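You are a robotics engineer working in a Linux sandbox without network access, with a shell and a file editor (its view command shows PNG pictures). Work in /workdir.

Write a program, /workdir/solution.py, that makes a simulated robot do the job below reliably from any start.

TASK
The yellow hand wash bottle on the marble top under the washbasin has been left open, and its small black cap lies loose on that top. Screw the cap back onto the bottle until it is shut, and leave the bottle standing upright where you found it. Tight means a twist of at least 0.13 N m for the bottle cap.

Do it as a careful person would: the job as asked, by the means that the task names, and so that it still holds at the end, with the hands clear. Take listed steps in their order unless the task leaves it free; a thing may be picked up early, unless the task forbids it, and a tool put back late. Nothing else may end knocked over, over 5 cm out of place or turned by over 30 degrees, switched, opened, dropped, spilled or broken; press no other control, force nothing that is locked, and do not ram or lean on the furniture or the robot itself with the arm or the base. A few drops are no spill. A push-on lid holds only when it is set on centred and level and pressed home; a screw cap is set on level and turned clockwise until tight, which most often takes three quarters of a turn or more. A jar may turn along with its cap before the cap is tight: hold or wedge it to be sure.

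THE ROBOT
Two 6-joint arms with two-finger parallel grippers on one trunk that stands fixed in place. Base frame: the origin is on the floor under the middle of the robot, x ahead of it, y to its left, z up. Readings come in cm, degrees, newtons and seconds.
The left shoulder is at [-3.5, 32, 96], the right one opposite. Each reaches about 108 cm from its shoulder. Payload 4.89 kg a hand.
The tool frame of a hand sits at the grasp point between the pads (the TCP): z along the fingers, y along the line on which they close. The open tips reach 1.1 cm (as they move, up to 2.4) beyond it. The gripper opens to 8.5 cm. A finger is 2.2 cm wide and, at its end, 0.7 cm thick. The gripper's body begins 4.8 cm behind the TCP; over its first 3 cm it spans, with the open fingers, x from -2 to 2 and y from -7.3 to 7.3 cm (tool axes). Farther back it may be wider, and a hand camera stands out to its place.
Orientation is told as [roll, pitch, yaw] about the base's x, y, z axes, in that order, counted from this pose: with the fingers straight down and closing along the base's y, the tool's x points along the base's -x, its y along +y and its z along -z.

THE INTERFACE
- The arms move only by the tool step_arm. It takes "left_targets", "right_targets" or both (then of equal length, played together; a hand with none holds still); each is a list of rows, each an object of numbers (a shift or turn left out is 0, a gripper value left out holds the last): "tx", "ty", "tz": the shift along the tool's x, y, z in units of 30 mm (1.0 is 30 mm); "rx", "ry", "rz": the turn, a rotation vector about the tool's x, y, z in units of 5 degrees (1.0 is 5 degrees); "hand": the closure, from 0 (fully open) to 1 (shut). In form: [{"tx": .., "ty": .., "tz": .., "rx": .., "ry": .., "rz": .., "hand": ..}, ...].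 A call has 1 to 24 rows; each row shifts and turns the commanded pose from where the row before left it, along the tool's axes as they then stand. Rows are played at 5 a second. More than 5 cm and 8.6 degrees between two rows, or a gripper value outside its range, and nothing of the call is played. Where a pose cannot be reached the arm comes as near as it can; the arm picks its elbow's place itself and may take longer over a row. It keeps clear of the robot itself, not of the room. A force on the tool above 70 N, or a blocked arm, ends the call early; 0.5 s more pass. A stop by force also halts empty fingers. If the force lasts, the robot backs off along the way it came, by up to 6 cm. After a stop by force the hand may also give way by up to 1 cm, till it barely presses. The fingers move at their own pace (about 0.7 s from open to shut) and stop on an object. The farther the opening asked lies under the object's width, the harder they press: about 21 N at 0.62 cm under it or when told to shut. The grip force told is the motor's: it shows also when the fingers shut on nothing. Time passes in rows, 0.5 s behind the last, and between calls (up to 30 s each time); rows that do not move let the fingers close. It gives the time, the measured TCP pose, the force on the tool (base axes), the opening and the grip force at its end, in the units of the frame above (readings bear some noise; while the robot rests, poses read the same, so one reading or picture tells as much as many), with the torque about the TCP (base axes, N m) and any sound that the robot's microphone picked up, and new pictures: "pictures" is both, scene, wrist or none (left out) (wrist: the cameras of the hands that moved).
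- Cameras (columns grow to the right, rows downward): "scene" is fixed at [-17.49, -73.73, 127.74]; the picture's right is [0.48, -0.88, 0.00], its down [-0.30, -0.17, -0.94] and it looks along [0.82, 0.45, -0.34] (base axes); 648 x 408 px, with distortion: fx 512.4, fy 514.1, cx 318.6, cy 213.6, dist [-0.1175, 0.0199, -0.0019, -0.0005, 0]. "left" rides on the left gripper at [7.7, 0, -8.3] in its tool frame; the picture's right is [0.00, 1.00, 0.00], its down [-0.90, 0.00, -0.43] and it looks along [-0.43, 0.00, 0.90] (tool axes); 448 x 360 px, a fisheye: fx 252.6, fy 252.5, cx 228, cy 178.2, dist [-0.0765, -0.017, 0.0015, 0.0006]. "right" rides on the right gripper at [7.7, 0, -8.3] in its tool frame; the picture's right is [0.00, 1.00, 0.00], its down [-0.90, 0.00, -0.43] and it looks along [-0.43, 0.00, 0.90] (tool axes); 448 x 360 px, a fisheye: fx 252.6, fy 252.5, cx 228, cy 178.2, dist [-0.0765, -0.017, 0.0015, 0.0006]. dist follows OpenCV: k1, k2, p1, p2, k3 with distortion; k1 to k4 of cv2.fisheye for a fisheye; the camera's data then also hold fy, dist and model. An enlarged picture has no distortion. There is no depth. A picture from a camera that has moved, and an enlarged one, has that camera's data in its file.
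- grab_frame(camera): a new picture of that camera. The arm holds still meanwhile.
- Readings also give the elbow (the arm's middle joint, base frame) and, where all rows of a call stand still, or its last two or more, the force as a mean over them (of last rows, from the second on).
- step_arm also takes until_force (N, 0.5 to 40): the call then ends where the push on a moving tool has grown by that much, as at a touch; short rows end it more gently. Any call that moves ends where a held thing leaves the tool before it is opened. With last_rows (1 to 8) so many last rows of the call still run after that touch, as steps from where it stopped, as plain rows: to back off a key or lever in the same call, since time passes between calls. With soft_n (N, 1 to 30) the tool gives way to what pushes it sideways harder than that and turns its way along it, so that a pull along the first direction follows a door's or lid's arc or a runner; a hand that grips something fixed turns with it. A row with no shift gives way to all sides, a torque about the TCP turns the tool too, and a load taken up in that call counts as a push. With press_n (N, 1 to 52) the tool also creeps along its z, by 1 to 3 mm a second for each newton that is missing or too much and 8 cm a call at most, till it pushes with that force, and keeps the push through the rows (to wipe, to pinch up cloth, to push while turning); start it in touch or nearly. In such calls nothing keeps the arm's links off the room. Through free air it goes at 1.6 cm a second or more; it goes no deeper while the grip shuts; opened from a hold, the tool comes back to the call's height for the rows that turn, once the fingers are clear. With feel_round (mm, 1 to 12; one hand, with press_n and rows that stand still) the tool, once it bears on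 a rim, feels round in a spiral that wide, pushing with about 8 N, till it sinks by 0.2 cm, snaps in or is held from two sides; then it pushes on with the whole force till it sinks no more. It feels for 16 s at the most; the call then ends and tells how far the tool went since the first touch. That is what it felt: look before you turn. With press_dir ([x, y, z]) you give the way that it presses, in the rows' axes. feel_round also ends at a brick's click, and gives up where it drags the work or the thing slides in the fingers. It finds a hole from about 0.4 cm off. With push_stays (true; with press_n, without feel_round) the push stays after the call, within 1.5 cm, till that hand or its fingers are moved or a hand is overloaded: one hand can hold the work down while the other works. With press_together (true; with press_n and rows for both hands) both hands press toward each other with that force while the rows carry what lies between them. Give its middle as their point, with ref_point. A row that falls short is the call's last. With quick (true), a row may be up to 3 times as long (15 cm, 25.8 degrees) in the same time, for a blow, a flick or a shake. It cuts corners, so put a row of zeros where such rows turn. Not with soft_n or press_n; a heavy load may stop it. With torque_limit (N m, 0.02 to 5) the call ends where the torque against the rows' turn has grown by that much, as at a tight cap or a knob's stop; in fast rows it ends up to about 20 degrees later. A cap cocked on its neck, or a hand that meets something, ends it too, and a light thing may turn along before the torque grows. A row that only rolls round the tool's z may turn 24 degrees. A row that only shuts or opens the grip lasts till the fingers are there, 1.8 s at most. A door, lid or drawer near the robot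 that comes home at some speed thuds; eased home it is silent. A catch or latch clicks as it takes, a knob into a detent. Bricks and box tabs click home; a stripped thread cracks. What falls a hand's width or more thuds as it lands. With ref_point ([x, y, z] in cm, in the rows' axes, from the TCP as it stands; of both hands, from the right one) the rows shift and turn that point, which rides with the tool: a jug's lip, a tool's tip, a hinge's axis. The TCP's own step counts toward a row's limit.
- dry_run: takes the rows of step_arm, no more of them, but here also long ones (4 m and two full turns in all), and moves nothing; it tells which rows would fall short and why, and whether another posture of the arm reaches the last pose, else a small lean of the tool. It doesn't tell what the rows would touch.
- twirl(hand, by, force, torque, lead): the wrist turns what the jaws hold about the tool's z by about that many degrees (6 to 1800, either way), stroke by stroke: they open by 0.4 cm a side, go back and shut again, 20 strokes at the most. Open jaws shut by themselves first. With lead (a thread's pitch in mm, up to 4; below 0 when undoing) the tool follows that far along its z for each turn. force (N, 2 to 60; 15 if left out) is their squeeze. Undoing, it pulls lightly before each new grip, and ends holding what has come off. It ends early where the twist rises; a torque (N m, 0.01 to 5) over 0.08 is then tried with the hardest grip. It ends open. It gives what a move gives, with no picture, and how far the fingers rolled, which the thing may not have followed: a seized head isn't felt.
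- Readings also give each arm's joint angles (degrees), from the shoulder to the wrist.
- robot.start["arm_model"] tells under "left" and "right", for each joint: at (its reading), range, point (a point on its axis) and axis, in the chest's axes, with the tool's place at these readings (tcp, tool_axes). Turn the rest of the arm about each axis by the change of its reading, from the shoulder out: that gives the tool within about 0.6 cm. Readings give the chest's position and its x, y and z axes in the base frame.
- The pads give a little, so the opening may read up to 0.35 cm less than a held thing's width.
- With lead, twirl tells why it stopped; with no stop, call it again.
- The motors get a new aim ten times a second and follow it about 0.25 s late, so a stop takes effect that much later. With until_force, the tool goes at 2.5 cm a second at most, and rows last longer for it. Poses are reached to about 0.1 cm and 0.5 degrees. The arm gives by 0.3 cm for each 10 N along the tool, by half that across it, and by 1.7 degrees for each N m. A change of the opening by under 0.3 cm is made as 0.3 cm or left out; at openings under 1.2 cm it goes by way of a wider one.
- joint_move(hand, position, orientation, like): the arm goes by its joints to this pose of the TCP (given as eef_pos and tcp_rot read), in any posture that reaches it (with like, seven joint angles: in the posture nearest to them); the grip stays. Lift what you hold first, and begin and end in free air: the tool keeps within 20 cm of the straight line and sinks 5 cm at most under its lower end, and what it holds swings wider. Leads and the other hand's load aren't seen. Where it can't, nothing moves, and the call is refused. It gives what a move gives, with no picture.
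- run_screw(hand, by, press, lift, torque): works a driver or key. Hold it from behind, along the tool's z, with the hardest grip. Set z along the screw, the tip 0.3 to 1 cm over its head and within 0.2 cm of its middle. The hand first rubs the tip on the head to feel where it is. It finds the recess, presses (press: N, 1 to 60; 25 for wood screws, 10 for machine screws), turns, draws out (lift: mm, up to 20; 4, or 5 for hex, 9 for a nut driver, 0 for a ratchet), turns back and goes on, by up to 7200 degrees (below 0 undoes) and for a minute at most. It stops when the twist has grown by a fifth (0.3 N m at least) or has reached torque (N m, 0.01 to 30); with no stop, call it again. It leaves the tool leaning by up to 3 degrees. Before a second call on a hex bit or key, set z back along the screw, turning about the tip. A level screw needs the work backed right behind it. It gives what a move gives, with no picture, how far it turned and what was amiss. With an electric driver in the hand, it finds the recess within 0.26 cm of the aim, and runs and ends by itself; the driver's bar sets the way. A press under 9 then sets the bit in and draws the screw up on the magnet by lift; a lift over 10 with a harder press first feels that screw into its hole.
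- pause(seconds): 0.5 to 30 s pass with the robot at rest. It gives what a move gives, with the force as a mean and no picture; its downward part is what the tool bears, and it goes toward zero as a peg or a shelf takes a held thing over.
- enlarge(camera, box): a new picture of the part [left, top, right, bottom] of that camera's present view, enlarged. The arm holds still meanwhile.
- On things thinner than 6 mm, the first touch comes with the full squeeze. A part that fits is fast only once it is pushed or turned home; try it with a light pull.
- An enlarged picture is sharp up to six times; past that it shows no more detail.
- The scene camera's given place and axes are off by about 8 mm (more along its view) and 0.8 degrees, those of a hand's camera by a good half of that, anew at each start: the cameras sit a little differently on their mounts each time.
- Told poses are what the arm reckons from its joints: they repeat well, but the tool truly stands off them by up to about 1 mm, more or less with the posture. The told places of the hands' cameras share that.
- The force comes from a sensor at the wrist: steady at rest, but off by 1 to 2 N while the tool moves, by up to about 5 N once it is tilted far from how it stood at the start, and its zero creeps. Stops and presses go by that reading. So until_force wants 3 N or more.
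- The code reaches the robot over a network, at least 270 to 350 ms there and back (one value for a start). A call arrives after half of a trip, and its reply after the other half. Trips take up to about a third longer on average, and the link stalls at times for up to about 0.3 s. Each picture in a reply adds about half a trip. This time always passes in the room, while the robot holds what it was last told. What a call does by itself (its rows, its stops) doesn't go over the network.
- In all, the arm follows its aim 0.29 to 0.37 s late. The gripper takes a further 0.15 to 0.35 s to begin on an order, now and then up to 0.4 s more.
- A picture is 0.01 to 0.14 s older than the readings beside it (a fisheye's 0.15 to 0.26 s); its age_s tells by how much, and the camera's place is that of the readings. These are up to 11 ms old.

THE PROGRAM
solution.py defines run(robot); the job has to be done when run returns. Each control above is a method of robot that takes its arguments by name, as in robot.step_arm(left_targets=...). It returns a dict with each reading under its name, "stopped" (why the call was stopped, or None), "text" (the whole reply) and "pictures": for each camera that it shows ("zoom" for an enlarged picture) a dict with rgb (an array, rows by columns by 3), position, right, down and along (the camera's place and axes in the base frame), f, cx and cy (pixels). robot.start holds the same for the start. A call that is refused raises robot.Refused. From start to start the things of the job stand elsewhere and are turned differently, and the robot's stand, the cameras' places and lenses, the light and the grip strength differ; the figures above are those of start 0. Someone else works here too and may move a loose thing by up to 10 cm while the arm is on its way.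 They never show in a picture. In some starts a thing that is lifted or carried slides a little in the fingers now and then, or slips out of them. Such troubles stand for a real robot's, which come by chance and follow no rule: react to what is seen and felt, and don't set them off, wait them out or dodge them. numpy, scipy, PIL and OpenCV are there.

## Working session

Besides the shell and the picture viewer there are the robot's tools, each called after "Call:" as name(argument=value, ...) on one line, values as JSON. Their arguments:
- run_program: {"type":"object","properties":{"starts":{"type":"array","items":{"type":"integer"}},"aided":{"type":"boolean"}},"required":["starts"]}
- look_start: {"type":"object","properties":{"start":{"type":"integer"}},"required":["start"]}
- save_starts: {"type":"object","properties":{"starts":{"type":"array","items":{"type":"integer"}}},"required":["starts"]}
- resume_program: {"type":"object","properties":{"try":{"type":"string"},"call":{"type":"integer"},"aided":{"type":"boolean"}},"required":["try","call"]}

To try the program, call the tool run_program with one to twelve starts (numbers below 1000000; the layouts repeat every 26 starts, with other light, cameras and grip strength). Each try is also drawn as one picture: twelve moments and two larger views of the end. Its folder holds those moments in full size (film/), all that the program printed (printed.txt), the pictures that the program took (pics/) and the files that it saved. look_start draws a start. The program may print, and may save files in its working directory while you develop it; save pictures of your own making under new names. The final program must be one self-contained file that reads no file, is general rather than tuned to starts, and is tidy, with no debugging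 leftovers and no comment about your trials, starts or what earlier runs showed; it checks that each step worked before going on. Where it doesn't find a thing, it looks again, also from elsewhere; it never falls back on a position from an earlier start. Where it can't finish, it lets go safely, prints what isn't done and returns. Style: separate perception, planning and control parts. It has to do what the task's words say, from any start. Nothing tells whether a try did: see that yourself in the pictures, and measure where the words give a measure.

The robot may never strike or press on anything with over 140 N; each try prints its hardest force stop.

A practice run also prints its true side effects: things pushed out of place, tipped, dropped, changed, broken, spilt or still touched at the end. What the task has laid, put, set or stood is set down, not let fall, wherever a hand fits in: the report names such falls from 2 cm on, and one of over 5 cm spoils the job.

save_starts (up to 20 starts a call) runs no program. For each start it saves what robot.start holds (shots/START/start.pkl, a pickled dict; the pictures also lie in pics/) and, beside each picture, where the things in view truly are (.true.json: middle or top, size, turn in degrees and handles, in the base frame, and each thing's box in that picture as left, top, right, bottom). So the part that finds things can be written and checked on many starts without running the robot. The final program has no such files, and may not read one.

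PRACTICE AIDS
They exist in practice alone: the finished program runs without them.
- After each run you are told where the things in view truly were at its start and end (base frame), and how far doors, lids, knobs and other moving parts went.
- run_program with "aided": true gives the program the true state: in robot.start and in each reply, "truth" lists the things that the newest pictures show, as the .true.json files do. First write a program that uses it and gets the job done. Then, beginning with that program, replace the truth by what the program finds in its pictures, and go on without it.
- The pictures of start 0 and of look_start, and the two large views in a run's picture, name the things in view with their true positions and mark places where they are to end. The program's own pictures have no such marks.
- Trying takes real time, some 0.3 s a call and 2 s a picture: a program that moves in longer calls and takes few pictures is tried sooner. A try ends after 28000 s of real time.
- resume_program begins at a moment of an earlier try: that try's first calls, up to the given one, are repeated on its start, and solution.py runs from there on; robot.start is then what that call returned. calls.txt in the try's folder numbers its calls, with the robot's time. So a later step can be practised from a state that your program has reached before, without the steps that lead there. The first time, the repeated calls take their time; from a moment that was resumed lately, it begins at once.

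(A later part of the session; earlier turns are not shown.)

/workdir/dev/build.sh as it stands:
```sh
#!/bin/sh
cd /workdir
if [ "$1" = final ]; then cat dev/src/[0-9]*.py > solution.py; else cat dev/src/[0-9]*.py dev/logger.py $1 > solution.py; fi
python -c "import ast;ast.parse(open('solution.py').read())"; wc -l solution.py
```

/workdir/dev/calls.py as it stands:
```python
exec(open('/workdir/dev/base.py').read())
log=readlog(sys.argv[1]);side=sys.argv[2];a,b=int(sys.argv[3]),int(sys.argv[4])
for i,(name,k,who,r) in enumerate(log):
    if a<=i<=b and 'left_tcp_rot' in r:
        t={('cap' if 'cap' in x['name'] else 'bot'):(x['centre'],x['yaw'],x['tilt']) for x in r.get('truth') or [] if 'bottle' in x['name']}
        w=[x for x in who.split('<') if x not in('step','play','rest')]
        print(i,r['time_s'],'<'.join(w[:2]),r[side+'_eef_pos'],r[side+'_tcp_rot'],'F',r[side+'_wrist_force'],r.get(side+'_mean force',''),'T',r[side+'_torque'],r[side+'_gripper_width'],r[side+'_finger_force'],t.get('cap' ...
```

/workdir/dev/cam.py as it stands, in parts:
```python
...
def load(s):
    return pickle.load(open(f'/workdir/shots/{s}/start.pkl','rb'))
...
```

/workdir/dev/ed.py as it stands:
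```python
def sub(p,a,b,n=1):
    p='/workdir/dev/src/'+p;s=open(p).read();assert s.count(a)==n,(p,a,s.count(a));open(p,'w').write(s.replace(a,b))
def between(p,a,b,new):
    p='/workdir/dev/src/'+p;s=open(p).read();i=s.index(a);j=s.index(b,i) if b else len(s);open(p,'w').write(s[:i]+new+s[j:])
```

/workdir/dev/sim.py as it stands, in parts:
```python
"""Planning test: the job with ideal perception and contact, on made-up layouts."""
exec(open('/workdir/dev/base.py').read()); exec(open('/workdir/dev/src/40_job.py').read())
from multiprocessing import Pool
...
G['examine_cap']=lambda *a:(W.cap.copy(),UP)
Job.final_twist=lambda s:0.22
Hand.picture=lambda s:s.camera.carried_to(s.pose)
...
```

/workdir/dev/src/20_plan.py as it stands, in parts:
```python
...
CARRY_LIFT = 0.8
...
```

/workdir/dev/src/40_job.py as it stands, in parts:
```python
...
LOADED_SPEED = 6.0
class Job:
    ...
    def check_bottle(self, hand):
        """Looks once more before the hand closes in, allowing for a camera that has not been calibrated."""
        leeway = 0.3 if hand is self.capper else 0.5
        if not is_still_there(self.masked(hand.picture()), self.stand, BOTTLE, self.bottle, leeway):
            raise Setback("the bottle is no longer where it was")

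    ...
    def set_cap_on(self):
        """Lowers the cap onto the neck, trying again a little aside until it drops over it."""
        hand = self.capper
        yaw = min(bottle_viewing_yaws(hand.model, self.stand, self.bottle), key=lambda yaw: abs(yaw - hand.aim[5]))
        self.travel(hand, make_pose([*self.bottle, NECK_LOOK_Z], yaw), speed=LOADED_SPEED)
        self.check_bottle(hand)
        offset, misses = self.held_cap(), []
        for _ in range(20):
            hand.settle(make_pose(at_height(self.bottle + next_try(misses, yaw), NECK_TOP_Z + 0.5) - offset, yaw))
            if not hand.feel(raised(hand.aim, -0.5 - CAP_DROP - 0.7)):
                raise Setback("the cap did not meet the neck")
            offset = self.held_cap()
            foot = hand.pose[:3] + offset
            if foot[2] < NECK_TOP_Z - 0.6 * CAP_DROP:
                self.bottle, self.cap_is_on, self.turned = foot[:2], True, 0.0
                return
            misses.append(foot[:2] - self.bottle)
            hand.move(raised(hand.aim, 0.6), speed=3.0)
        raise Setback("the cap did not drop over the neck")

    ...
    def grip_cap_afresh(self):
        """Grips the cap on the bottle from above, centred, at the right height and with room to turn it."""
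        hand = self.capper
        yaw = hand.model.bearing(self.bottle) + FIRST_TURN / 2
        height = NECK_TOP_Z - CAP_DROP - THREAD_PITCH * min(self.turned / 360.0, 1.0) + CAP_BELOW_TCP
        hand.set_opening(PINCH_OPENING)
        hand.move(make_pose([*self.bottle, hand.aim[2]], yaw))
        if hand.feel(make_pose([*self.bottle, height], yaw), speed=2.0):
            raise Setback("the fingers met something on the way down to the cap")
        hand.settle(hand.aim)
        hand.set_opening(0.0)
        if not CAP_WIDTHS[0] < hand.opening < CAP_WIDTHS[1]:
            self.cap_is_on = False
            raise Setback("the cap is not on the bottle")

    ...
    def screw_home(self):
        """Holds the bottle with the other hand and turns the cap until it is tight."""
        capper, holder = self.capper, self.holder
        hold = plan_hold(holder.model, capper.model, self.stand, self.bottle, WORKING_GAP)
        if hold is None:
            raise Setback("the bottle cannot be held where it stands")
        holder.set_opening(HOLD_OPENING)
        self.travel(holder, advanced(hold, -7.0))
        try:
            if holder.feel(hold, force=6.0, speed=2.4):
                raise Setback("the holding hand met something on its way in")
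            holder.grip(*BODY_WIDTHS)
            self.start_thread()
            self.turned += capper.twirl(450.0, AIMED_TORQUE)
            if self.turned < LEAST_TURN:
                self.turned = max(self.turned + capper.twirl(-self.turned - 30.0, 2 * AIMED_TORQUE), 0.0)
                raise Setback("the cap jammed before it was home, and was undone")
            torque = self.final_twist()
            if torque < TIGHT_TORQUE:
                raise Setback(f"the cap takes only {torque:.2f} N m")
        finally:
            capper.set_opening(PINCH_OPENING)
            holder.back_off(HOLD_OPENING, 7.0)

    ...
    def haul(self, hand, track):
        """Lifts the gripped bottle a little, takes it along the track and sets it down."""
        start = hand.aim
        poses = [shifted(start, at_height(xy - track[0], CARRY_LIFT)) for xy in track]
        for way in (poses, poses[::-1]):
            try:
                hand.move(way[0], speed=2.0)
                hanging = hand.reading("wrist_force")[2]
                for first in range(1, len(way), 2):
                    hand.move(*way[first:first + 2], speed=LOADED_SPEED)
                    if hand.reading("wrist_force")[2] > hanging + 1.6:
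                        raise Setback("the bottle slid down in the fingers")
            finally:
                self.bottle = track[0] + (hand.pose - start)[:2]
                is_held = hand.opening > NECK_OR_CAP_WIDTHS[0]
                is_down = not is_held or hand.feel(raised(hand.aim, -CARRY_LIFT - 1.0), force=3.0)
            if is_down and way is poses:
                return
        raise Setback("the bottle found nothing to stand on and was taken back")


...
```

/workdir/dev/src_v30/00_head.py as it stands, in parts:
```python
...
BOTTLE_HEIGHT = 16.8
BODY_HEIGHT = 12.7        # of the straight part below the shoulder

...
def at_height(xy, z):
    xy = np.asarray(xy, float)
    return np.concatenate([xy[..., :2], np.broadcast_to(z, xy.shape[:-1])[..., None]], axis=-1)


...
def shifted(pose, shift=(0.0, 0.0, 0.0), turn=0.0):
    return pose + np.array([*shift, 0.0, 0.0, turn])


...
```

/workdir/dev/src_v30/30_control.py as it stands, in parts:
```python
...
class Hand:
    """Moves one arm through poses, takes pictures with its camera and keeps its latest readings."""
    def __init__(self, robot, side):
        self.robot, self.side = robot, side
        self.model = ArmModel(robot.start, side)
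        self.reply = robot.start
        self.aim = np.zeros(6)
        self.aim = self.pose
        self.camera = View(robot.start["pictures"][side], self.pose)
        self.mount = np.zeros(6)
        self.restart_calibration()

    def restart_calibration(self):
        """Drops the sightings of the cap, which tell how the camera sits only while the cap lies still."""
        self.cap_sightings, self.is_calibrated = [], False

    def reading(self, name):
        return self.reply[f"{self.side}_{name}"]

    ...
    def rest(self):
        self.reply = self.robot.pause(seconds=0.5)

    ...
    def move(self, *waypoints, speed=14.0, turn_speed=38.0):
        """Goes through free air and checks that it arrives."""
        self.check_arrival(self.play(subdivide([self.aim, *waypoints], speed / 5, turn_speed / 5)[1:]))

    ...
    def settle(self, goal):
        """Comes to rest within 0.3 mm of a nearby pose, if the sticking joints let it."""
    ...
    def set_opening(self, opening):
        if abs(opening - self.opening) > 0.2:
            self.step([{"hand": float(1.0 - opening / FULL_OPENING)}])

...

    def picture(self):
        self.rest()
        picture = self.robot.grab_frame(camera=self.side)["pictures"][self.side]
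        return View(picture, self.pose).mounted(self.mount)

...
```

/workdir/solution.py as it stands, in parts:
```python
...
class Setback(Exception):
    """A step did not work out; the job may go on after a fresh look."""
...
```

```bash
cd /workdir; python dev/calls.py 033_start48 right 138 156 | cut -c1-250; python dev/calls.py 033_start39 left 24 44 | cut -c1-250;  python dev/calls.py 033_start29 left 24 36 | cut -c1-250
```

```text
138 314.6 set_opening<carry_bottle [46.03, -41.95, 113.04] [-0.1, 0.0, 0.0] F [0.4, 1.1, 0.2] [0.48, 1.08, 0.12] T [-0.15, 0.08, -0.01] 3.8 0.2 None ([77.5, -6.4, 85.0], -70.0, 0) 
139 319.2 move<travel [75.5, -7.93, 97.53] [-0.1, -27.9, 36.6] F [-0.4, 1.1, 1.5]  T [-0.17, 0.08, -0.03] 3.8 0.0 ([77.5, -6.4, 93.0], 11.0, 0) ([77.5, -6.4, 85.0], -70.0, 0) 
140 320.5 picture<check_bottle [75.49, -7.98, 97.56] [-0.1, -28.0, 36.5] F [0.1, 0.8, 1.1] [0.07, 0.91, 1.09] T [-0.11, 0.13, 0.01] 3.8 0.1 ([77.5, -6.4, 93.0], 11.0, 0) ([77.5, -6.4, 85.0], -70.0, 0) 
142 323.9 feel<carry_bottle [77.02, -6.85, 94.06] [-0.1, -28.0, 36.6] F [0.0, 1.8, -0.1]  T [-0.2, 0.02, -0.06] 3.8 0.0 ([77.5, -6.4, 93.0], 11.0, 0) ([77.5, -6.4, 85.0], -70.0, 0) 
143 325.6 set_opening<grip [77.01, -6.84, 94.06] [-0.1, -28.0, 37.0] F [0.0, 1.8, 0.5] [0.12, 1.82, 0.36] T [-0.16, 0.07, -0.01] 2.35 36.2 ([77.5, -6.4, 93.0], 11.0, 0) ([77.5, -6.4, 85.0], -70.0, 0) 
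144 326.9 move<haul [77.03, -6.84, 94.73] [-0.1, -27.9, 37.0] F [0.0, 1.0, -2.1]  T [-0.13, 0.02, -0.03] 2.35 36.0 ([77.5, -6.5, 93.7], 11.0, 0) ([77.5, -6.5, 85.7], -70.0, 0) 
145 328.5 move<haul [78.52, -6.94, 94.8] [-0.1, -28.0, 37.1] F [0.1, 1.2, -1.7]  T [-0.17, 0.1, -0.02] 2.35 35.9 ([79.0, -6.6, 93.7], 11.0, 0) ([79.0, -6.5, 85.7], -70.0, 0) 
146 330.3 move<haul [81.53, -7.0, 94.82] [-0.1, -28.0, 37.0] F [0.2, 0.6, -1.1]  T [-0.1, 0.13, 0.01] 2.35 35.5 ([82.0, -6.6, 93.8], 11.0, 0) ([82.0, -6.6, 85.8], -70.0, 0) 
147 332.0 move<haul [84.55, -6.75, 94.86] [-0.1, -27.9, 37.0] F [0.4, 1.0, -1.3]  T [-0.18, 0.15, -0.01] 2.35 35.8 ([85.0, -6.4, 93.8], 11.0, 0) ([85.0, -6.4, 85.8], -70.0, 0) 
148 333.8 move<haul [87.49, -6.7, 94.87] [-0.1, -28.0, 37.1] F [0.1, 1.2, -1.0]  T [-0.17, 0.1, -0.02] 2.35 35.7 ([88.0, -6.3, 93.8], 11.0, 0) ([88.0, -6.3, 85.8], -70.0, 0) 
149 335.6 move<haul [90.47, -6.67, 94.88] [-0.1, -28.0, 37.0] F [0.2, 1.3, -1.9]  T [-0.17, 0.09, -0.01] 2.35 36.3 ([91.0, -6.3, 93.8], 11.0, 0) ([91.0, -6.3, 85.8], -70.0, 0) 
150 337.4 move<haul [93.42, -6.72, 94.85] [-0.1, -27.9, 37.0] F [0.6, 1.0, -1.4]  T [-0.16, 0.17, -0.03] 2.35 36.1 ([93.9, -6.3, 93.8], 11.0, 0) ([93.9, -6.3, 85.8], -70.0, 0) 
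151 339.0 move<haul [94.92, -6.68, 94.86] [-0.1, -28.0, 37.1] F [0.7, 0.8, -1.0]  T [-0.15, 0.21, 0.02] 2.35 36.1 ([95.4, -6.3, 93.8], 11.0, 0) ([95.4, -6.3, 85.8], -70.0, 0) 
152 341.7 feel<haul [94.95, -6.65, 94.06] [-0.1, -27.9, 37.0] F [0.5, 1.4, -1.5]  T [-0.17, 0.1, -0.03] 2.35 35.5 ([95.4, -6.3, 93.0], 11.0, 0) ([95.4, -6.3, 85.0], -70.0, 0) stopped in row 9 (right hand):
153 343.3 set_opening<back_off [94.95, -6.64, 94.07] [-0.1, -27.9, 37.0] F [0.3, 1.6, 0.1] [0.57, 1.41, -0.53] T [-0.17, 0.08, -0.04] 3.8 0.0 ([95.4, -6.2, 93.0], 11.0, 0) ([95.4, -6.2, 85.0], -70.0, 0) 
154 345.1 move<back_off [93.43, -7.83, 97.52] [-0.1, -28.0, 37.0] F [0.7, 0.2, 0.7]  T [-0.03, 0.17, 0.04] 3.8 0.1 ([95.4, -6.2, 93.0], 11.0, 0) ([95.4, -6.2, 85.0], -70.0, 0) 
155 350.6 move<travel [45.92, -41.94, 112.89] [0.2, -0.3, 0.3] F [1.0, 0.3, 0.5]  T [-0.06, 0.17, 0.01] 3.8 0.0 None ([95.4, -6.2, 85.0], -70.0, 0) 
156 355.8 move<travel [45.94, -41.95, 112.92] [0.0, -0.2, 0.3] F [0.6, 1.1, 0.8]  T [-0.16, 0.09, 0.01] 3.8 0.0 ([95.4, -6.2, 93.0], 11.0, 0) ([95.4, -6.2, 85.0], -70.0, 0) 
24 65.9 move<travel [34.94, 45.83, 110.22] [-0.1, -0.1, 15.6] F [0.0, -0.6, 0.2]  T [0.08, 0.0, -0.01] 3.8 0.0 None ([66.9, -6.7, 85.0], -101.0, 0) 
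25 67.9 move<travel [35.62, 58.99, 112.88] [-0.3, -0.3, 0.0] F [0.0, -0.5, -0.3]  T [0.07, 0.0, -0.01] 3.8 0.0 None ([66.9, -6.7, 85.0], -101.0, 0) 
26 69.8 set_opening<carry_bottle [35.62, 58.98, 112.88] [-0.2, -0.3, 0.0] F [-0.2, -0.7, -0.2] [-0.14, -0.47, -0.25] T [0.09, -0.02, 0.0] 3.8 0.1 None ([66.9, -6.7, 85.0], -101.0, 0) 
27 74.0 move<travel [35.61, 58.98, 112.88] [-0.2, -0.3, 0.0] F [-0.4, -0.3, -0.2]  T [0.04, -0.05, 0.0] 3.8 0.0 ([35.0, -5.0, 77.3], 0.0, 0) ([66.9, -6.7, 85.0], -101.0, 0) 
28 75.3 picture<check_bottle [35.62, 58.98, 112.88] [-0.2, -0.3, 0.0] F [-0.4, -0.7, -0.2] [-0.49, -0.52, -0.28] T [0.09, -0.04, 0.0] 3.8 0.0 ([35.0, -5.0, 77.3], 0.0, 0) ([66.9, -6.7, 85.0], -101.0, 0) 
30 78.8 feel<carry_bottle [35.61, 58.98, 112.88] [-0.2, -0.3, 0.0] F [-0.6, -0.6, -0.1]  T [0.08, -0.07, -0.01] 3.8 0.1 ([35.0, -5.0, 77.3], 0.0, 0) ([66.9, -6.7, 85.0], -101.0, 0) 
31 80.3 set_opening<grip [35.62, 58.98, 112.88] [-0.2, -0.3, 0.0] F [-0.6, -0.6, -0.5] [-0.5, -0.53, -0.27] T [0.08, -0.07, 0.0] 3.8 0.0 ([35.0, -5.0, 77.3], 0.0, 0) ([66.9, -6.6, 85.0], -101.0, 1) 
32 81.7 move<haul [35.62, 58.98, 112.88] [-0.2, -0.3, 0.0] F [-0.5, -0.4, -0.4]  T [0.05, -0.06, 0.0] 3.8 0.0 ([35.0, -5.0, 77.3], 0.0, 0) ([66.9, -6.5, 85.8], -101.0, 0) 
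33 83.0 move<haul [35.62, 58.98, 112.88] [-0.2, -0.3, 0.0] F [-0.3, -0.3, -0.3]  T [0.04, -0.04, -0.01] 3.8 0.1 ([35.0, -5.0, 77.3], 0.0, 0) ([65.5, -6.5, 85.8], -101.0, 0) 
34 84.8 move<haul [35.62, 58.98, 112.87] [-0.2, -0.2, 0.0] F [-0.4, -0.5, -0.4]  T [0.07, -0.04, 0.0] 3.8 0.1 ([35.0, -5.0, 77.3], 0.0, 0) ([62.5, -6.4, 85.9], -105.0, 0) 
35 86.6 move<haul [35.62, 58.98, 112.87] [-0.2, -0.2, 0.0] F [-0.3, -0.6, -0.4]  T [0.08, -0.04, -0.01] 3.8 0.1 ([35.0, -5.0, 77.3], 0.0, 0) ([59.7, -6.4, 85.9], -105.0, 0) 
36 88.3 move<haul [35.62, 58.98, 112.88] [-0.2, -0.3, 0.0] F [-0.3, -0.6, -0.1]  T [0.08, -0.03, 0.0] 3.8 0.0 ([35.0, -5.0, 77.3], 0.0, 0) ([56.7, -6.4, 85.8], -105.0, 0) 
37 90.1 move<haul [35.62, 58.98, 112.88] [-0.2, -0.3, 0.0] F [-0.4, -0.5, -0.2]  T [0.07, -0.05, -0.01] 3.8 0.0 ([35.0, -5.0, 77.3], 0.0, 0) ([53.9, -6.4, 85.9], -105.0, 0) 
38 91.8 move<haul [35.62, 58.98, 112.88] [-0.2, -0.3, 0.0] F [-0.7, -0.5, -0.1]  T [0.07, -0.08, -0.01] 3.8 0.1 ([35.0, -5.0, 77.3], 0.0, 0) ([51.0, -6.5, 85.8], -105.0, 0) 
39 93.6 move<haul [35.62, 58.98, 112.88] [-0.2, -0.3, 0.0] F [-0.4, -0.2, -0.2]  T [0.04, -0.03, 0.0] 3.8 0.2 ([35.0, -5.0, 77.3], 0.0, 0) ([48.1, -6.5, 85.8], -105.0, 0) 
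40 95.1 move<haul [35.62, 58.98, 112.88] [-0.2, -0.3, 0.0] F [-0.4, -0.4, -0.2]  T [0.06, -0.06, 0.0] 3.8 0.0 ([35.0, -5.0, 77.3], 0.0, 0) ([46.6, -6.5, 85.8], -105.0, 0) 
41 97.5 feel<haul [35.62, 58.98, 112.88] [-0.2, -0.3, 0.0] F [-0.4, -0.4, -0.2]  T [0.06, -0.05, 0.0] 3.8 0.2 ([35.0, -5.0, 77.3], 0.0, 0) ([46.6, -6.5, 85.0], -105.0, 0) stopped in row 8 (right hand):
42 99.0 set_opening<back_off [35.62, 58.98, 112.88] [-0.2, -0.3, 0.0] F [-0.5, -0.4, -0.1] [-0.49, -0.46, -0.15] T [0.06, -0.07, -0.01] 3.8 0.0 ([35.0, -5.0, 77.3], 0.0, 0) ([46.6, -6.5, 85.0], -105.0, 0) 
43 100.8 move<back_off [35.62, 58.98, 112.88] [-0.2, -0.3, 0.0] F [-0.5, -0.6, -0.3]  T [0.08, -0.06, -0.01] 3.8 0.1 ([35.0, -5.0, 77.3], 0.0, 0) ([46.6, -6.5, 85.0], -105.0, 0) 
44 104.8 move<travel [35.62, 58.98, 112.88] [-0.2, -0.3, 0.0] F [-0.3, -0.4, 0.0]  T [0.05, -0.02, -0.01] 3.8 0.1 None ([46.6, -6.5, 85.0], -105.0, 0) 
24 57.2 move<travel [81.66, -4.04, 97.68] [-5.8, -25.2, -49.5] F [0.2, 0.0, 0.4]  T [-0.02, 0.07, 0.01] 3.83 0.1 ([65.0, -5.0, 77.3], 0.0, 0) ([83.3, -6.1, 85.0], -24.0, 0) 
25 58.7 move<travel [82.27, -3.83, 97.4] [-0.2, -28.0, -63.3] F [0.0, 0.0, 0.4]  T [-0.01, 0.04, 0.01] 3.83 0.0 ([65.0, -5.0, 77.3], 0.0, 0) ([83.3, -6.1, 85.0], -24.0, 0) 
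26 60.1 picture<check_bottle [82.28, -3.82, 97.4] [-0.2, -28.0, -63.2] F [-0.1, 0.3, 0.3] [-0.01, 0.3, 0.42] T [-0.06, 0.03, 0.0] 3.83 0.0 ([65.0, -5.0, 77.3], 0.0, 0) ([83.3, -6.1, 85.0], -24.0, 0) 
28 63.5 feel<carry_bottle [83.17, -5.43, 93.92] [-0.2, -28.0, -63.2] F [0.2, 0.2, 0.6]  T [-0.03, 0.08, 0.01] 3.83 0.0 ([65.0, -5.0, 77.3], 0.0, 0) ([83.3, -6.1, 85.0], -24.0, 0) 
29 65.1 set_opening<grip [83.15, -5.52, 93.94] [-0.2, -28.1, -63.3] F [0.1, -0.4, 1.6] [0.02, -0.1, 1.0] T [0.07, 0.08, 0.01] 2.0 34.6 ([65.0, -5.0, 77.3], 0.0, 0) ([83.3, -6.1, 85.0], -24.0, 0) 
30 66.5 move<haul [83.18, -5.43, 94.7] [-0.2, -28.0, -63.2] F [-0.5, 0.3, -3.1]  T [-0.1, -0.02, 0.01] 2.0 34.5 ([65.0, -5.0, 77.3], 0.0, 0) ([83.3, -6.0, 85.8], -24.0, 0) 
31 68.0 move<haul [81.81, -5.88, 94.71] [-0.2, -28.0, -63.2] F [0.0, 0.4, -1.8]  T [-0.04, 0.07, -0.02] 2.0 34.9 ([65.0, -5.0, 77.3], 0.0, 0) ([81.9, -6.4, 85.8], -24.0, 0) 
32 69.8 move<haul [78.98, -5.89, 94.72] [-0.2, -28.0, -63.2] F [1.0, 0.0, -1.9]  T [0.02, 0.19, -0.04] 2.0 34.7 ([65.0, -5.0, 77.3], 0.0, 0) ([79.1, -6.4, 85.8], -24.0, 0) 
33 71.6 move<haul [76.27, -5.93, 94.71] [-0.2, -28.0, -63.2] F [0.1, 0.1, -1.9]  T [0.0, 0.06, 0.0] 2.0 34.8 ([65.0, -5.0, 77.3], 0.0, 0) ([76.4, -6.5, 85.8], -24.0, 0) 
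34 72.8 move<haul [76.27, -5.95, 94.73] [-0.2, -28.0, -63.2] F [0.5, 0.0, -1.8] [0.36, 0.14, -2.03] T [0.02, 0.13, -0.02] 2.0 34.7 ([65.0, -5.0, 77.3], 0.0, 0) ([76.4, -6.5, 85.8], -24.0, 0) 
35 75.4 feel<haul [76.23, -5.94, 93.94] [-0.1, -28.2, -63.3] F [0.8, -0.3, -1.9]  T [0.02, 0.15, -0.03] 2.0 34.5 ([65.0, -5.0, 77.3], 0.0, 0) ([76.4, -6.5, 85.0], -24.0, 0) stopped in row 8 (left hand): 
36 77.2 set_opening<back_off [76.22, -5.96, 93.96] [-0.1, -28.2, -63.3] F [0.5, -0.3, 0.5] [0.48, -0.25, -0.24] T [0.02, 0.1, -0.01] 3.76 0.1 ([65.0, -5.0, 77.3], 0.0, 0) ([76.4, -6.6, 85.0], -24.0, 0) 
```

```bash
cd /workdir; cat > /tmp/q.py <<'E'
exec(open('/workdir/dev/base.py').read())
for d in sorted(glob.glob('/workdir/runs/02[3-9]*')+glob.glob('/workdir/runs/033*')):
    if not os.path.exists(d+'/log.pkl'): continue
    log=pickle.load(open(d+'/log.pkl','rb')); base={}; cur=None
    for i,(name,k,who,r) in enumerate(log):
        if 'left_tcp_rot' not in r: continue
        side='left' if 'left_targets' in k else 'right' if 'right_targets' in k else None
        if 'haul' in who and 'feel' not in who:
            if cur is None: cur=[i,side,'tighten' if 'tighten' in who else 'carry',base[side],[],[]]
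            cur[4].append(r[side+'_wrist_force'][2]-base[side]); z=[t['centre'][2] for t in r.get('truth') or [] if t['name']=='hand wash bottle']; cur[5]+=z
            if side+'_mean force' in r: cur.append(round(r[side+'_mean force'][2]-base[side],1))
        else:
            if cur: print(d[-12:],cur[0],cur[1][0],cur[2],'base %.1f'%cur[3],'mean %.1f'%np.mean(cur[4]),'range %.1f %.1f'%(min(cur[4]),max(cur[4])),'z',min(cur[5],default=0),max(cur[5],default=0),cur[6:]); cur=None
            for s in('left','right'):
                if s+'_mean force' in r and r[s+'_gripper_width']>3: base[s]=r[s+'_mean force'][2]
E
python /tmp/q.py | awk 'NR<=110'; grep -v "^ok" /tmp/sim_real.txt | cut -c1-420; wc -l /tmp/sim_real.txt
```

```text
/023_start26 28 r carry base 1.6 mean -2.5 range -2.5 -2.4 z 85.8 85.8 []
/023_start54 27 l carry base 0.2 mean 0.2 range -2.2 2.6 z 85.1 85.7 []
/023_start54 40 l carry base 0.6 mean -3.1 range -3.2 -3.0 z 85.8 85.8 []
/024_start64 147 l tighten base 0.8 mean -2.8 range -3.0 -2.7 z 85.4 86.1 [-2.6]
/024_start64 191 l carry base 0.4 mean -2.5 range -2.7 -2.0 z 85.8 85.8 []
/025_start65 58 l carry base 4.1 mean -3.4 range -3.9 -2.7 z 85.7 85.9 []
/025_start65 189 l carry base 3.3 mean -2.5 range -2.8 -2.2 z 85.6 85.8 []
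/026_start39 29 r carry base 0.8 mean -2.5 range -2.8 -2.5 z 85.7 85.8 []
/026_start39 98 r tighten base -0.3 mean -2.0 range -2.3 -1.8 z 85.5 86.2 []
/026_start39 145 r carry base 0.6 mean -2.7 range -3.1 -2.5 z 85.7 85.9 []
/026_start65 49 l carry base 3.6 mean -3.2 range -3.8 -3.0 z 85.8 85.9 []
/026_start65 201 l carry base 3.2 mean -2.4 range -2.8 -2.0 z 85.8 85.9 []
/026_start78 29 r carry base 0.7 mean -2.5 range -2.8 -2.0 z 85.8 85.9 []
/026_start78 107 r tighten base -0.3 mean -2.1 range -2.3 -1.8 z 85.5 86.1 []
/026_start78 152 r carry base 0.8 mean -2.9 range -3.2 -2.5 z 85.7 85.9 []
/026_start90 76 l tighten base 1.1 mean -2.8 range -3.0 -2.5 z 85.5 86.1 []
/026_start90 114 l carry base 0.8 mean -2.9 range -3.0 -2.6 z 85.7 85.8 []
027_start104 30 r carry base 0.5 mean -0.9 range -2.5 2.1 z 85.1 85.8 []
027_start104 53 r carry base 0.1 mean -2.6 range -2.7 -2.5 z 85.8 85.8 [-2.7]
027_start104 140 r tighten base 0.1 mean -2.3 range -2.9 -1.9 z 85.6 86.1 [-2.1]
027_start104 184 r carry base 0.0 mean -2.6 range -3.0 -2.4 z 85.8 85.9 [-2.5]
027_start106 30 l carry base -0.4 mean -2.4 range -2.9 -1.9 z 85.8 85.9 []
027_start106 129 l carry base -0.1 mean -2.5 range -2.6 -2.2 z 85.8 85.8 []
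027_start107 30 l carry base 1.8 mean -3.0 range -3.2 -2.7 z 85.7 85.8 []
027_start107 122 l carry base 1.1 mean -2.8 range -3.0 -2.5 z 85.7 85.8 []
027_start109 30 l carry base 0.6 mean -2.6 range -3.1 -2.3 z 85.7 85.8 []
027_start109 129 l carry base 1.0 mean -2.2 range -2.4 -2.0 z 85.8 85.8 []
028_start110 83 r tighten base 0.2 mean -2.8 range -3.4 -2.2 z 85.5 86.2 [-2.6]
028_start110 125 r carry base -0.1 mean -2.6 range -2.9 -2.2 z 85.7 85.8 []
028_start111 29 r carry base -1.1 mean -2.7 range -3.1 -2.1 z 85.7 85.8 []
028_start111 110 r tighten base 0.1 mean -2.6 range -3.1 -2.1 z 85.5 86.1 []
028_start111 152 r carry base -0.8 mean -2.5 range -2.8 -2.3 z 85.6 85.8 []
028_start113 31 l carry base -0.5 mean -3.0 range -3.5 -2.5 z 85.8 85.9 []
028_start113 127 l carry base -0.5 mean -2.7 range -3.1 -2.1 z 85.8 85.9 []
028_start114 30 l carry base -1.6 mean -2.6 range -2.9 -2.2 z 85.7 85.8 []
028_start114 149 l carry base -1.1 mean -3.0 range -3.6 -2.7 z 85.8 85.8 []
028_start116 86 l tighten base 0.0 mean -2.7 range -2.8 -2.6 z 85.5 86.1 []
028_start116 127 l carry base 0.2 mean -2.6 range -3.0 -2.4 z 85.8 85.8 []
028_start117 49 l carry base -0.0 mean -2.6 range -2.8 -2.0 z 85.7 85.9 []
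028_start117 149 l carry base 0.3 mean -2.9 range -3.3 -2.6 z 85.7 85.8 []
028_start130 30 r carry base 0.0 mean 2.0 range 0.6 3.5 z 85.0 85.0 []
028_start130 53 r carry base -0.2 mean -2.7 range -2.9 -2.5 z 85.3 85.5 []
028_start130 125 r tighten base -0.1 mean -2.6 range -2.9 -2.2 z 85.5 86.2 []
028_start130 167 r carry base 0.2 mean -3.1 range -3.5 -2.9 z 85.8 85.9 []
028_start136 91 r tighten base -0.1 mean -3.0 range -3.3 -2.6 z 85.6 86.1 [-3.1]
028_start136 129 r carry base -0.4 mean -2.8 range -3.1 -2.3 z 85.7 85.8 []
028_start137 32 r carry base -0.2 mean -2.4 range -2.8 -2.1 z 85.8 85.8 []
028_start137 110 r tighten base 0.1 mean -2.6 range -3.1 -2.3 z 85.5 86.1 []
028_start137 158 r carry base -0.1 mean -2.9 range -3.4 -2.6 z 85.6 85.9 []
028_start143 29 r carry base 1.1 mean -2.4 range -3.5 -1.5 z 85.7 85.9 []
028_start143 109 r tighten base 0.9 mean -2.8 range -3.5 -1.8 z 85.5 86.1 []
028_start143 150 r carry base 1.2 mean -2.5 range -3.1 -1.9 z 85.7 85.8 []
029_start162 200 r tighten base 0.3 mean -2.4 range -2.8 -1.9 z 85.6 86.1 [-2.6]
029_start162 245 r carry base 0.4 mean -2.8 range -2.8 -2.5 z 85.8 85.8 []
/033_start29 30 l carry base 0.4 mean -2.5 range -3.5 -2.2 z 85.8 85.8 [-2.4]
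/033_start29 128 l carry base 0.2 mean -2.6 range -3.0 -2.3 z 85.7 85.8 []
/033_start39 32 r carry base 0.4 mean -2.2 range -2.4 -1.9 z 85.8 85.9 []
/033_start39 137 l carry base 0.2 mean -3.1 range -3.9 -2.7 z 85.8 85.9 []
/033_start48 31 r carry base 0.5 mean -0.2 range -0.8 0.5 z 85.0 85.0 [0.2]
/033_start48 144 r carry base 1.1 mean -2.5 range -3.2 -2.1 z 85.7 85.8 []
91 /tmp/sim_real.txt
```

```bash
cd /workdir; cat > /tmp/e.py <<'E'
exec(open('/workdir/dev/ed.py').read())
sub('00_head.py','''BODY_HEIGHT = 12.7 ''','''BOTTLE_WEIGHT = 2.5
BODY_HEIGHT = 12.7 ''')
sub('30_control.py','''        self.mount = np.zeros(6)
        self.restart_calibration()
''','''        self.mount = np.zeros(6)
        self.empty_force = 0.0
        self.restart_calibration()
''')
sub('30_control.py','''    def picture(self):
''','''    def tare(self):
        """Notes what the force sensor reads while the hand is empty."""
        self.rest()
        self.empty_force = self.reading("mean force")[2]

    def load(self):
        """The weight that the hand has taken on since it was tared."""
        self.rest()
        return self.empty_force - self.reading("mean force")[2]

    def picture(self):
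''')
sub('40_job.py','''        hand.settle(hand.aim)
        hand.set_opening(0.0)
''','''        hand.settle(hand.aim)
        hand.tare()
        hand.set_opening(0.0)
''')
sub('40_job.py','''            self.check_bottle(hand)
            self.home''','''            self.check_bottle(hand)
            hand.tare()
            self.home''')
sub('40_job.py','''                hand.move(way[0], speed=2.0)
                hanging = hand.reading("wrist_force")[2]
                for first in range(1, len(way), 2):
                    hand.move(*way[first:first + 2], speed=LOADED_SPEED)
                    if hand.reading("wrist_force")[2] > hanging + 1.6:
''','''                for leg in np.split(way, range(1, len(way), 2)):
                    hand.move(*leg, speed=LOADED_SPEED if len(leg) > 1 else 2.0)
                    if hand.load() < BOTTLE_WEIGHT / 2:
''')
sub('40_job.py','''        poses = [shifted(start, at_height(xy - track[0], CARRY_LIFT)) for xy in track]
''','''        poses = np.array([shifted(start, at_height(xy - track[0], CARRY_LIFT)) for xy in track])
''')
E
python /tmp/e.py; awk 'length>120' dev/src/*.py; sed -n '/def carry_bottle/,$p' dev/src/40_job.py; grep -n "BOTTLE_WEIGHT" -B3 -A3 dev/src/00_head.py
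python - <<'E'
s=open('/workdir/dev/sim.py').read()
s=s.replace("Job.final_twist=","Hand.tare=lambda s:None\nHand.load=lambda s:2.5\nJob.final_twist=")
open('/workdir/dev/sim.py','w').write(s)
E
python - <<'E'
import pickle
log=pickle.load(open('/workdir/runs/033_start48/log.pkl','rb'))
for n,k,w,r in log:
    if n=='pause': print([x for x in r if 'force' in x]); break
print(all('left_mean force' in r and 'right_mean force' in r for n,k,w,r in log if n=='pause'))
E
```

```text
    def carry_bottle(self, goal):
        """Takes the bottle by its top to another place, until it is seen standing there."""
        arms = {hand.side: hand.model for hand in (self.capper, self.holder)}
        for _ in range(3):
            self.park(self.holder)
            self.look_at(BOTTLE)
            if np.linalg.norm(self.bottle - goal) < 1.0:
                return
            carry = plan_carry(arms, self.stand, self.bottle, goal, self.cap)
            if carry is None:
                raise Setback("the bottle cannot be carried from where it stands")
            side, grip, track = carry
            hand = self.hands[side]
            self.park(self.other(hand))
            hand.set_opening(PINCH_OPENING)
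            self.travel(hand, advanced(grip, -4.0))
            self.check_bottle(hand)
            hand.tare()
            self.home = self.bottle if self.home is None else self.home
            try:
                if hand.feel(grip, speed=2.4):
                    raise Setback("the fingers met something on the way to the bottle")
                hand.grip(*NECK_OR_CAP_WIDTHS)
                self.haul(hand, track)
            finally:
                hand.back_off(PINCH_OPENING, 4.0)
        raise Setback("the bottle does not stay where it is put")

    def haul(self, hand, track):
        """Lifts the gripped bottle a little, takes it along the track and sets it down."""
        start = hand.aim
        poses = np.array([shifted(start, at_height(xy - track[0], CARRY_LIFT)) for xy in track])
        for way in (poses, poses[::-1]):
            try:
                for leg in np.split(way, range(1, len(way), 2)):
                    hand.move(*leg, speed=LOADED_SPEED if len(leg) > 1 else 2.0)
                    if hand.load() < BOTTLE_WEIGHT / 2:
                        raise Setback("the bottle slid down in the fingers")
            finally:
                self.bottle = track[0] + (hand.pose - start)[:2]
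                is_held = hand.opening > NECK_OR_CAP_WIDTHS[0]
                is_down = not is_held or hand.feel(raised(hand.aim, -CARRY_LIFT - 1.0), force=3.0)
            if is_down and way is poses:
                return
        raise Setback("the bottle found nothing to stand on and was taken back")


def run(robot):
    Job(robot).do()
28-BOTTLE_RADIUS = 2.4
29-LIQUID_RADIUS = 2.3       # inside the clear wall
30-BOTTLE_HEIGHT = 16.8
31:BOTTLE_WEIGHT = 2.5
32-BODY_HEIGHT = 12.7        # of the straight part below the shoulder
33-
34-# The washstand, in its own frame: origin under the middle of the basin, x towards the wall.
['left_wrist_force', 'left_mean force', 'left_finger_force', 'right_wrist_force', 'right_mean force', 'right_finger_force']
True
```

```bash
cd /workdir; cat > /tmp/e.py <<'E'
exec(open('/workdir/dev/ed.py').read())
sub('40_job.py','''            self.check_bottle(hand)
            hand.tare()
''','''            hand.tare()
            self.check_bottle(hand)
''')
E
python /tmp/e.py; cat > dev/fakeslip.py <<'E'

# dev hook: pretend once per kind of haul that the load has gone, to exercise the recovery code
_load = Hand.load; _seen = {}
def _fake(s):
    v = _load(s); fr = sys._getframe(1); n = []
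    while fr: n.append(fr.f_code.co_name); fr = fr.f_back
    kind = next(k for k in ('put_bottle_back', 'put_cap_on', 'tighten') if k in n)
    _seen[kind] = _seen.get(kind, 0) + 1
    print('      load', kind, s.side, round(v, 1))
    return 0.0 if _seen[kind] == {'put_cap_on': 1, 'tighten': 2, 'put_bottle_back': 3}[kind] else v
Hand.load = _fake
E
sh dev/build.sh dev/fakeslip.py
```

```text
1914 solution.py
```

Call:
run_program(starts=[44,74], aided=true)

```text
start 44: the program ran to its end; ended at 763 s after 386 calls; force stops 0; side effects: none; picture: runs/034_start44/film.png
truly, at the start (base frame, cm): hand wash bottle middle [63.8, -62.9, 85.0], turned 116.0 degrees; tap lever middle [83.7, -45.0, 107.1], turned to 0.0 degrees (shut 0.0, open 48.0); bottle cap middle [42.4, -42.4, 77.3], turned -45.0 degrees
truly, at the end (base frame, cm): hand wash bottle middle [64.2, -62.9, 85.0], turned 114.0 degrees; bottle cap middle [64.2, -62.9, 93.0], turned -93.0 degrees
truly, parts that move: tap lever turns from 0 (shut) to 48 (open) degrees: 0 at the start, 0 to 0 on the way, 0 at the end; vanity drawer slides from 0 (shut) to 300 (open) mm: 0 at the start, 0 to 0 on the way, 0 at the end
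p [ 42.38 -42.4 ] mount [-0.58  0.24  0.81 -0.33  0.28 -0.09] 0.008
  121 measure_bottle [ 54.563 -56.723] [ 54.6 -56.7]
  133 measure_held_cap [-0.01 -0.01  2.57] z -15.16
      TRUTH 134 272.6 cap [40.2, -41.7, 77.8] -112.0 90
      STOP 134 stopped in row 4 (right hand): the held thing left the tool; the commanded pose is now the measured one
Setback: the right hand did not arrive (stopped in row 4 (right hand): the held thing left the tool; the commanded pose is now the measured one).
  145 examine_cap (array([ 40.245, -41.692]), array([-0.94 ,  0.342,  0.   ])) true [ 40.2 -41.7  77.8  90. ]
      INHAND 150 306.8 cap [-0.35 -0.03  1.7   3.  ] ['travel', 'lower_cap']
      TRUTH 153 312.8 cap [42.3, -42.2, 77.3] -99.0 0
  154 shift_cap lean 0.0 60.0 yaw -61.0
  161 examine_cap (array([ 42.316, -42.159]), array([0., 0., 1.])) true [ 42.3 -42.2  77.3   0. ]
  173 fit_mount cap [ 42.25 -42.19] mount [-0.38  0.35  0.86 -0.14 -0.14 -0.05] 0.008
  188 fit_mount cap [ 42.24 -42.19] mount [-0.56  0.27  0.84 -0.29  0.22 -0.09] 0.011
  200 measure_bottle [ 54.555 -56.724] [ 54.6 -56.7]
  212 measure_held_cap [0.03 0.03 2.46] z -15.19
  218 measure_held_cap [0.03 0.01 2.47] z 1.17
  224 measure_held_cap [0.01 0.04 2.45] z 0.08
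  233 measure_held_cap [0.03 0.02 2.45] z 0.08
  242 measure_held_cap [0.06 0.   2.45] z -0.75
      load tighten right 2.9
      load tighten right 2.5
      TRUTH 264 519.4 tle [53.5, -55.7, 85.0] 113.0 0
      TRUTH 264 519.4 cap [53.5, -55.7, 93.1] 83.0 0
Setback: the bottle slid down in the fingers.
  280 measure_bottle [ 53.431 -55.659] [ 53.5 -55.7]
      load tighten right 3.0
      load tighten right 2.2
      load tighten right 2.6
      load tighten right 2.4
      load tighten right 2.7
      load tighten right 2.3
      TRUTH 319 640.2 tle [45.4, -47.3, 85.0] 115.0 0
      STOP 319 the twist at the wrist rose to the torque asked for
  325 final_twist 0.22 turned 343 grips 24.0 24.1
      load put_bottle_back right 2.2
      load put_bottle_back right 2.2
      load put_bottle_back right 2.3
Setback: the bottle slid down in the fingers.
      load put_bottle_back right 2.4
      load put_bottle_back right 1.8
      load put_bottle_back right 2.3
      load put_bottle_back right 2.8
      load put_bottle_back right 2.2
      load put_bottle_back right 2.3
      load put_bottle_back right 2.5
      load put_bottle_back right 2.6
      load put_bottle_back right 2.6
The bottle is shut and stands at its place.
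calls 387 time 763.1

start 74: the program ran to its end; ended at 479 s after 217 calls; force stops 0; side effects: none; picture: runs/034_start74/film.png
truly, at the start (base frame, cm): hand wash bottle middle [95.2, -6.2, 85.0], turned -73.0 degrees
truly, at the end (base frame, cm): hand wash bottle middle [95.2, -5.8, 85.0], turned -74.0 degrees
truly, parts that move: tap lever turns from 0 (shut) to 48 (open) degrees: 0 at the start, 0 to 0 on the way, 0 at the end; temperature knob turns from -45 (shut) to 45 (open) degrees: 0 at the start, 0 to 0 on the way, 0 at the end; vanity drawer slides from 0 (shut) to 300 (open) mm: 0 at the start, 0 to 0 on the way, 0 at the end
      TRUTH 1 2.9 tle [95.2, -6.2, 85.0] -73.0 0
  2 plan_work left [ 14.8 -20.3] [ -1.5 -20.9]
      TRUTH 5 14.1 cap [65.0, -5.0, 77.3] 0.0 0
  7 glance ['bottle', 'cap'] [96.369 -6.359] [65.616 -5.458]
  17 fit_mount cap [65.03 -4.91] mount [-0.43  0.37  0.47 -0.35 -0.13 -0.07] 0.007
      load put_cap_on right 3.0
Setback: the bottle slid down in the fingers.
  46 examine_cap (array([65.01 , -4.866]), array([0., 0., 1.])) true [65.  -5.  77.3  0. ]
      load put_cap_on right 2.7
      load put_cap_on right 2.6
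      load put_cap_on right 2.4
      load put_cap_on right 2.3
      load put_cap_on right 2.6
      load put_cap_on right 2.5
      load put_cap_on right 2.5
      load put_cap_on right 2.6
      load put_cap_on right 2.6
  81 plan_work left [ -3.2 -21.1] [ -3.2 -21.1]
  93 fit_mount cap [65.04 -4.9 ] mount [-0.45  0.37  0.45 -0.48 -0.11  0.4 ] 0.01
  107 measure_bottle [77.115 -6.587] [77.1 -6.7]
  119 measure_held_cap [0.12 0.01 2.66] z -15.18
  124 measure_held_cap [0.13 0.02 2.7 ] z 0.96
  134 measure_held_cap [0.12 0.01 2.71] z -0.81
      TRUTH 135 276.3 tle [77.0, -6.6, 85.0] -73.0 0
      TRUTH 135 276.3 cap [77.0, -6.6, 93.3] -2.0 0
      TRUTH 150 338.3 tle [77.3, -6.7, 85.0] -74.0 0
      TRUTH 150 338.3 cap [77.3, -6.7, 93.0] 2.0 0
      STOP 150 the twist at the wrist rose to the torque asked for
  156 final_twist 0.25 turned 341 grips 39.6 39.5
      load put_bottle_back right 2.8
      load put_bottle_back right 2.2
      load put_bottle_back right 2.5
Setback: the bottle slid down in the fingers.
      load put_bottle_back right 2.9
      load put_bottle_back right 2.4
      load put_bottle_back right 2.3
      load put_bottle_back right 2.4
      load put_bottle_back right 2.4
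      load put_bottle_back right 2.1
      load put_bottle_back right 2.1
      TRUTH 211 458.9 tle [95.2, -5.8, 85.0] -74.0 0
      TRUTH 211 458.9 cap [95.2, -5.8, 93.0] 2.0 0
The bottle is shut and stands at its place.
calls 218 time 479.2
```

View /workdir/runs/034_start44/film.png

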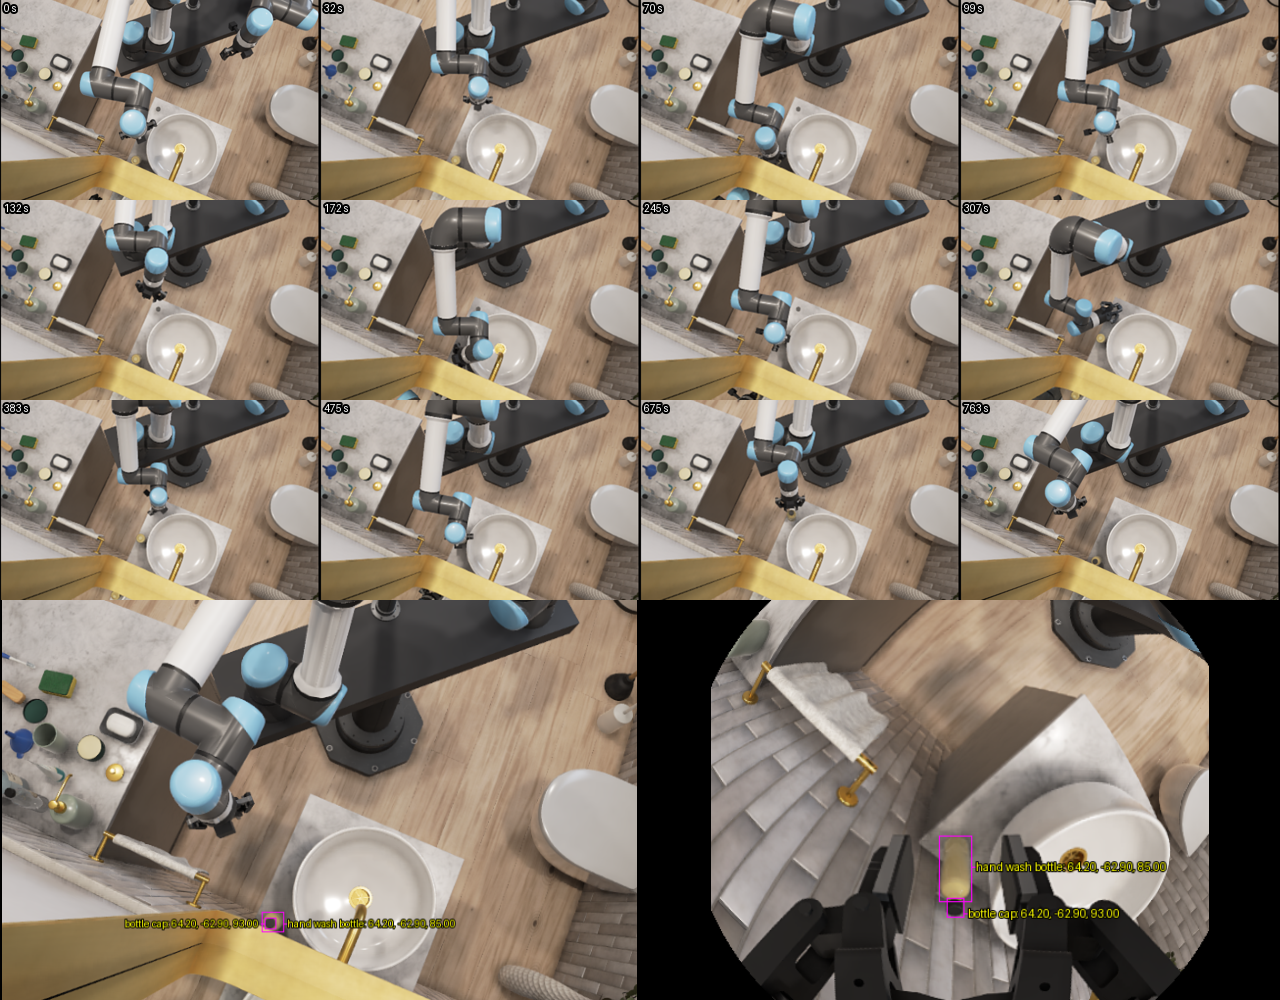

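```bash
cd /workdir; wc -l /tmp/sim_real.txt; grep -v "^ok" /tmp/sim_real.txt | cut -c1-420; python dev/calls.py 034_start44 right 127 138 | cut -c1-250; pgrep -fc dev/sim.py
```

```text
215 /tmp/sim_real.txt
128 262.9 move<pick_cap [42.24, -42.44, 81.01] [-0.1, 0.0, -22.7] F [-0.2, 0.1, -0.3]  T [0.0, -0.02, -0.01] 3.8 0.1 ([42.4, -42.4, 77.3], -45.0, 0) ([54.6, -56.7, 85.0], 114.0, 0) 
129 265.1 feel<pick_cap [42.28, -42.45, 79.26] [-0.1, 0.0, -22.7] F [-0.5, -0.5, 0.6]  T [0.07, -0.05, -0.01] 3.8 0.0 ([42.4, -42.4, 77.3], -45.0, 0) ([54.6, -56.7, 85.0], 114.0, 0) 
130 266.7 set_opening<grip [42.28, -42.45, 79.27] [-0.1, 0.0, -22.8] F [-0.7, -0.5, 0.7] [-0.55, -0.37, 0.53] T [0.06, -0.08, -0.01] 2.4 18.6 ([42.4, -42.5, 77.3], -46.0, 0) ([54.6, -56.7, 85.0], 114.0, 0) 
131 268.6 move<pick_cap [42.26, -42.46, 80.82] [-0.1, 0.0, -22.7] F [-1.1, 0.3, -0.6]  T [-0.04, -0.14, -0.02] 2.4 18.4 ([42.4, -42.5, 78.9], -46.0, 0) ([54.6, -56.7, 85.0], 114.0, 0) 
132 269.9 close_up<held_cap [42.26, -42.46, 80.81] [-0.1, 0.0, -22.7] F [-1.1, 0.5, -0.7] [-1.06, 0.24, -0.65] T [-0.06, -0.15, -0.03] 2.4 18.7 ([42.4, -42.5, 78.9], -46.0, 0) ([54.6, -56.7, 85.0], 114.0, 0) 
134 272.6 move<travel [42.23, -42.43, 85.13] [-0.1, -0.1, -22.7] F [-0.5, -0.2, -0.5]  T [0.03, -0.06, -0.03] 2.08 0.1 ([40.2, -41.7, 77.8], -112.0, 90) ([54.6, -56.7, 85.0], 114.0, 0) stopped in row 4 (right hand):
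135 274.2 set_opening<back_off [42.24, -42.44, 85.14] [-0.1, -0.1, -22.8] F [-0.5, -0.3, -0.6] [-0.5, -0.26, -0.63] T [0.05, -0.06, -0.02] 3.8 0.0 ([40.2, -41.7, 77.8], -112.0, 90) ([54.6, -56.7, 85.0], 114.0, 0) 
136 275.9 move<back_off [42.25, -42.44, 88.16] [-0.1, -0.1, -22.8] F [-0.1, -0.3, -0.7]  T [0.04, -0.01, -0.02] 3.8 0.1 ([40.2, -41.7, 77.8], -112.0, 90) ([54.6, -56.7, 85.0], 114.0, 0) 
137 278.8 move<travel [40.67, -45.9, 108.01] [-0.2, -14.9, -44.7] F [-0.6, -1.3, -1.0]  T [0.16, -0.08, 0.04] 3.8 0.0 ([40.2, -41.7, 77.8], -112.0, 90) ([54.6, -56.7, 85.0], 114.0, 0) 
138 280.1 picture<search [40.69, -45.92, 108.0] [-0.2, -14.9, -44.7] F [-0.7, -1.3, -0.8] [-0.69, -1.3, -0.97] T [0.16, -0.1, 0.03] 3.8 0.0 ([40.2, -41.7, 77.8], -112.0, 90) ([54.6, -56.7, 85.0], 114.0, 0) 
3
```

```bash
cd /workdir; cat > /tmp/e.py <<'E'
exec(open('/workdir/dev/ed.py').read())
sub('40_job.py','''                raise Setback(f"the cap takes only {torque:.2f} N m")
''','''                raise Setback(f"the cap takes only {torque:.2f} N m")
            print(f"The cap is tight at {torque:.2f} N m.")
''')
E
python /tmp/e.py; sh dev/build.sh final; awk 'length>120' solution.py; cp solution.py dev/final_v31.py; cp -r dev/src dev/src_v31; python - <<'E'
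import ast,re,collections
s=open('/workdir/solution.py').read(); t=ast.parse(s)
names=[n.name for n in ast.walk(t) if isinstance(n,(ast.FunctionDef,ast.ClassDef))]+[x.id for n in t.body if isinstance(n,ast.Assign) for y in n.targets for x in ast.walk(y) if isinstance(x,ast.Name)]
print([n for n in names if len(re.findall(r'\b'+n+r'\b',s))<2])
E
```

```text
1837 solution.py
['run']
```

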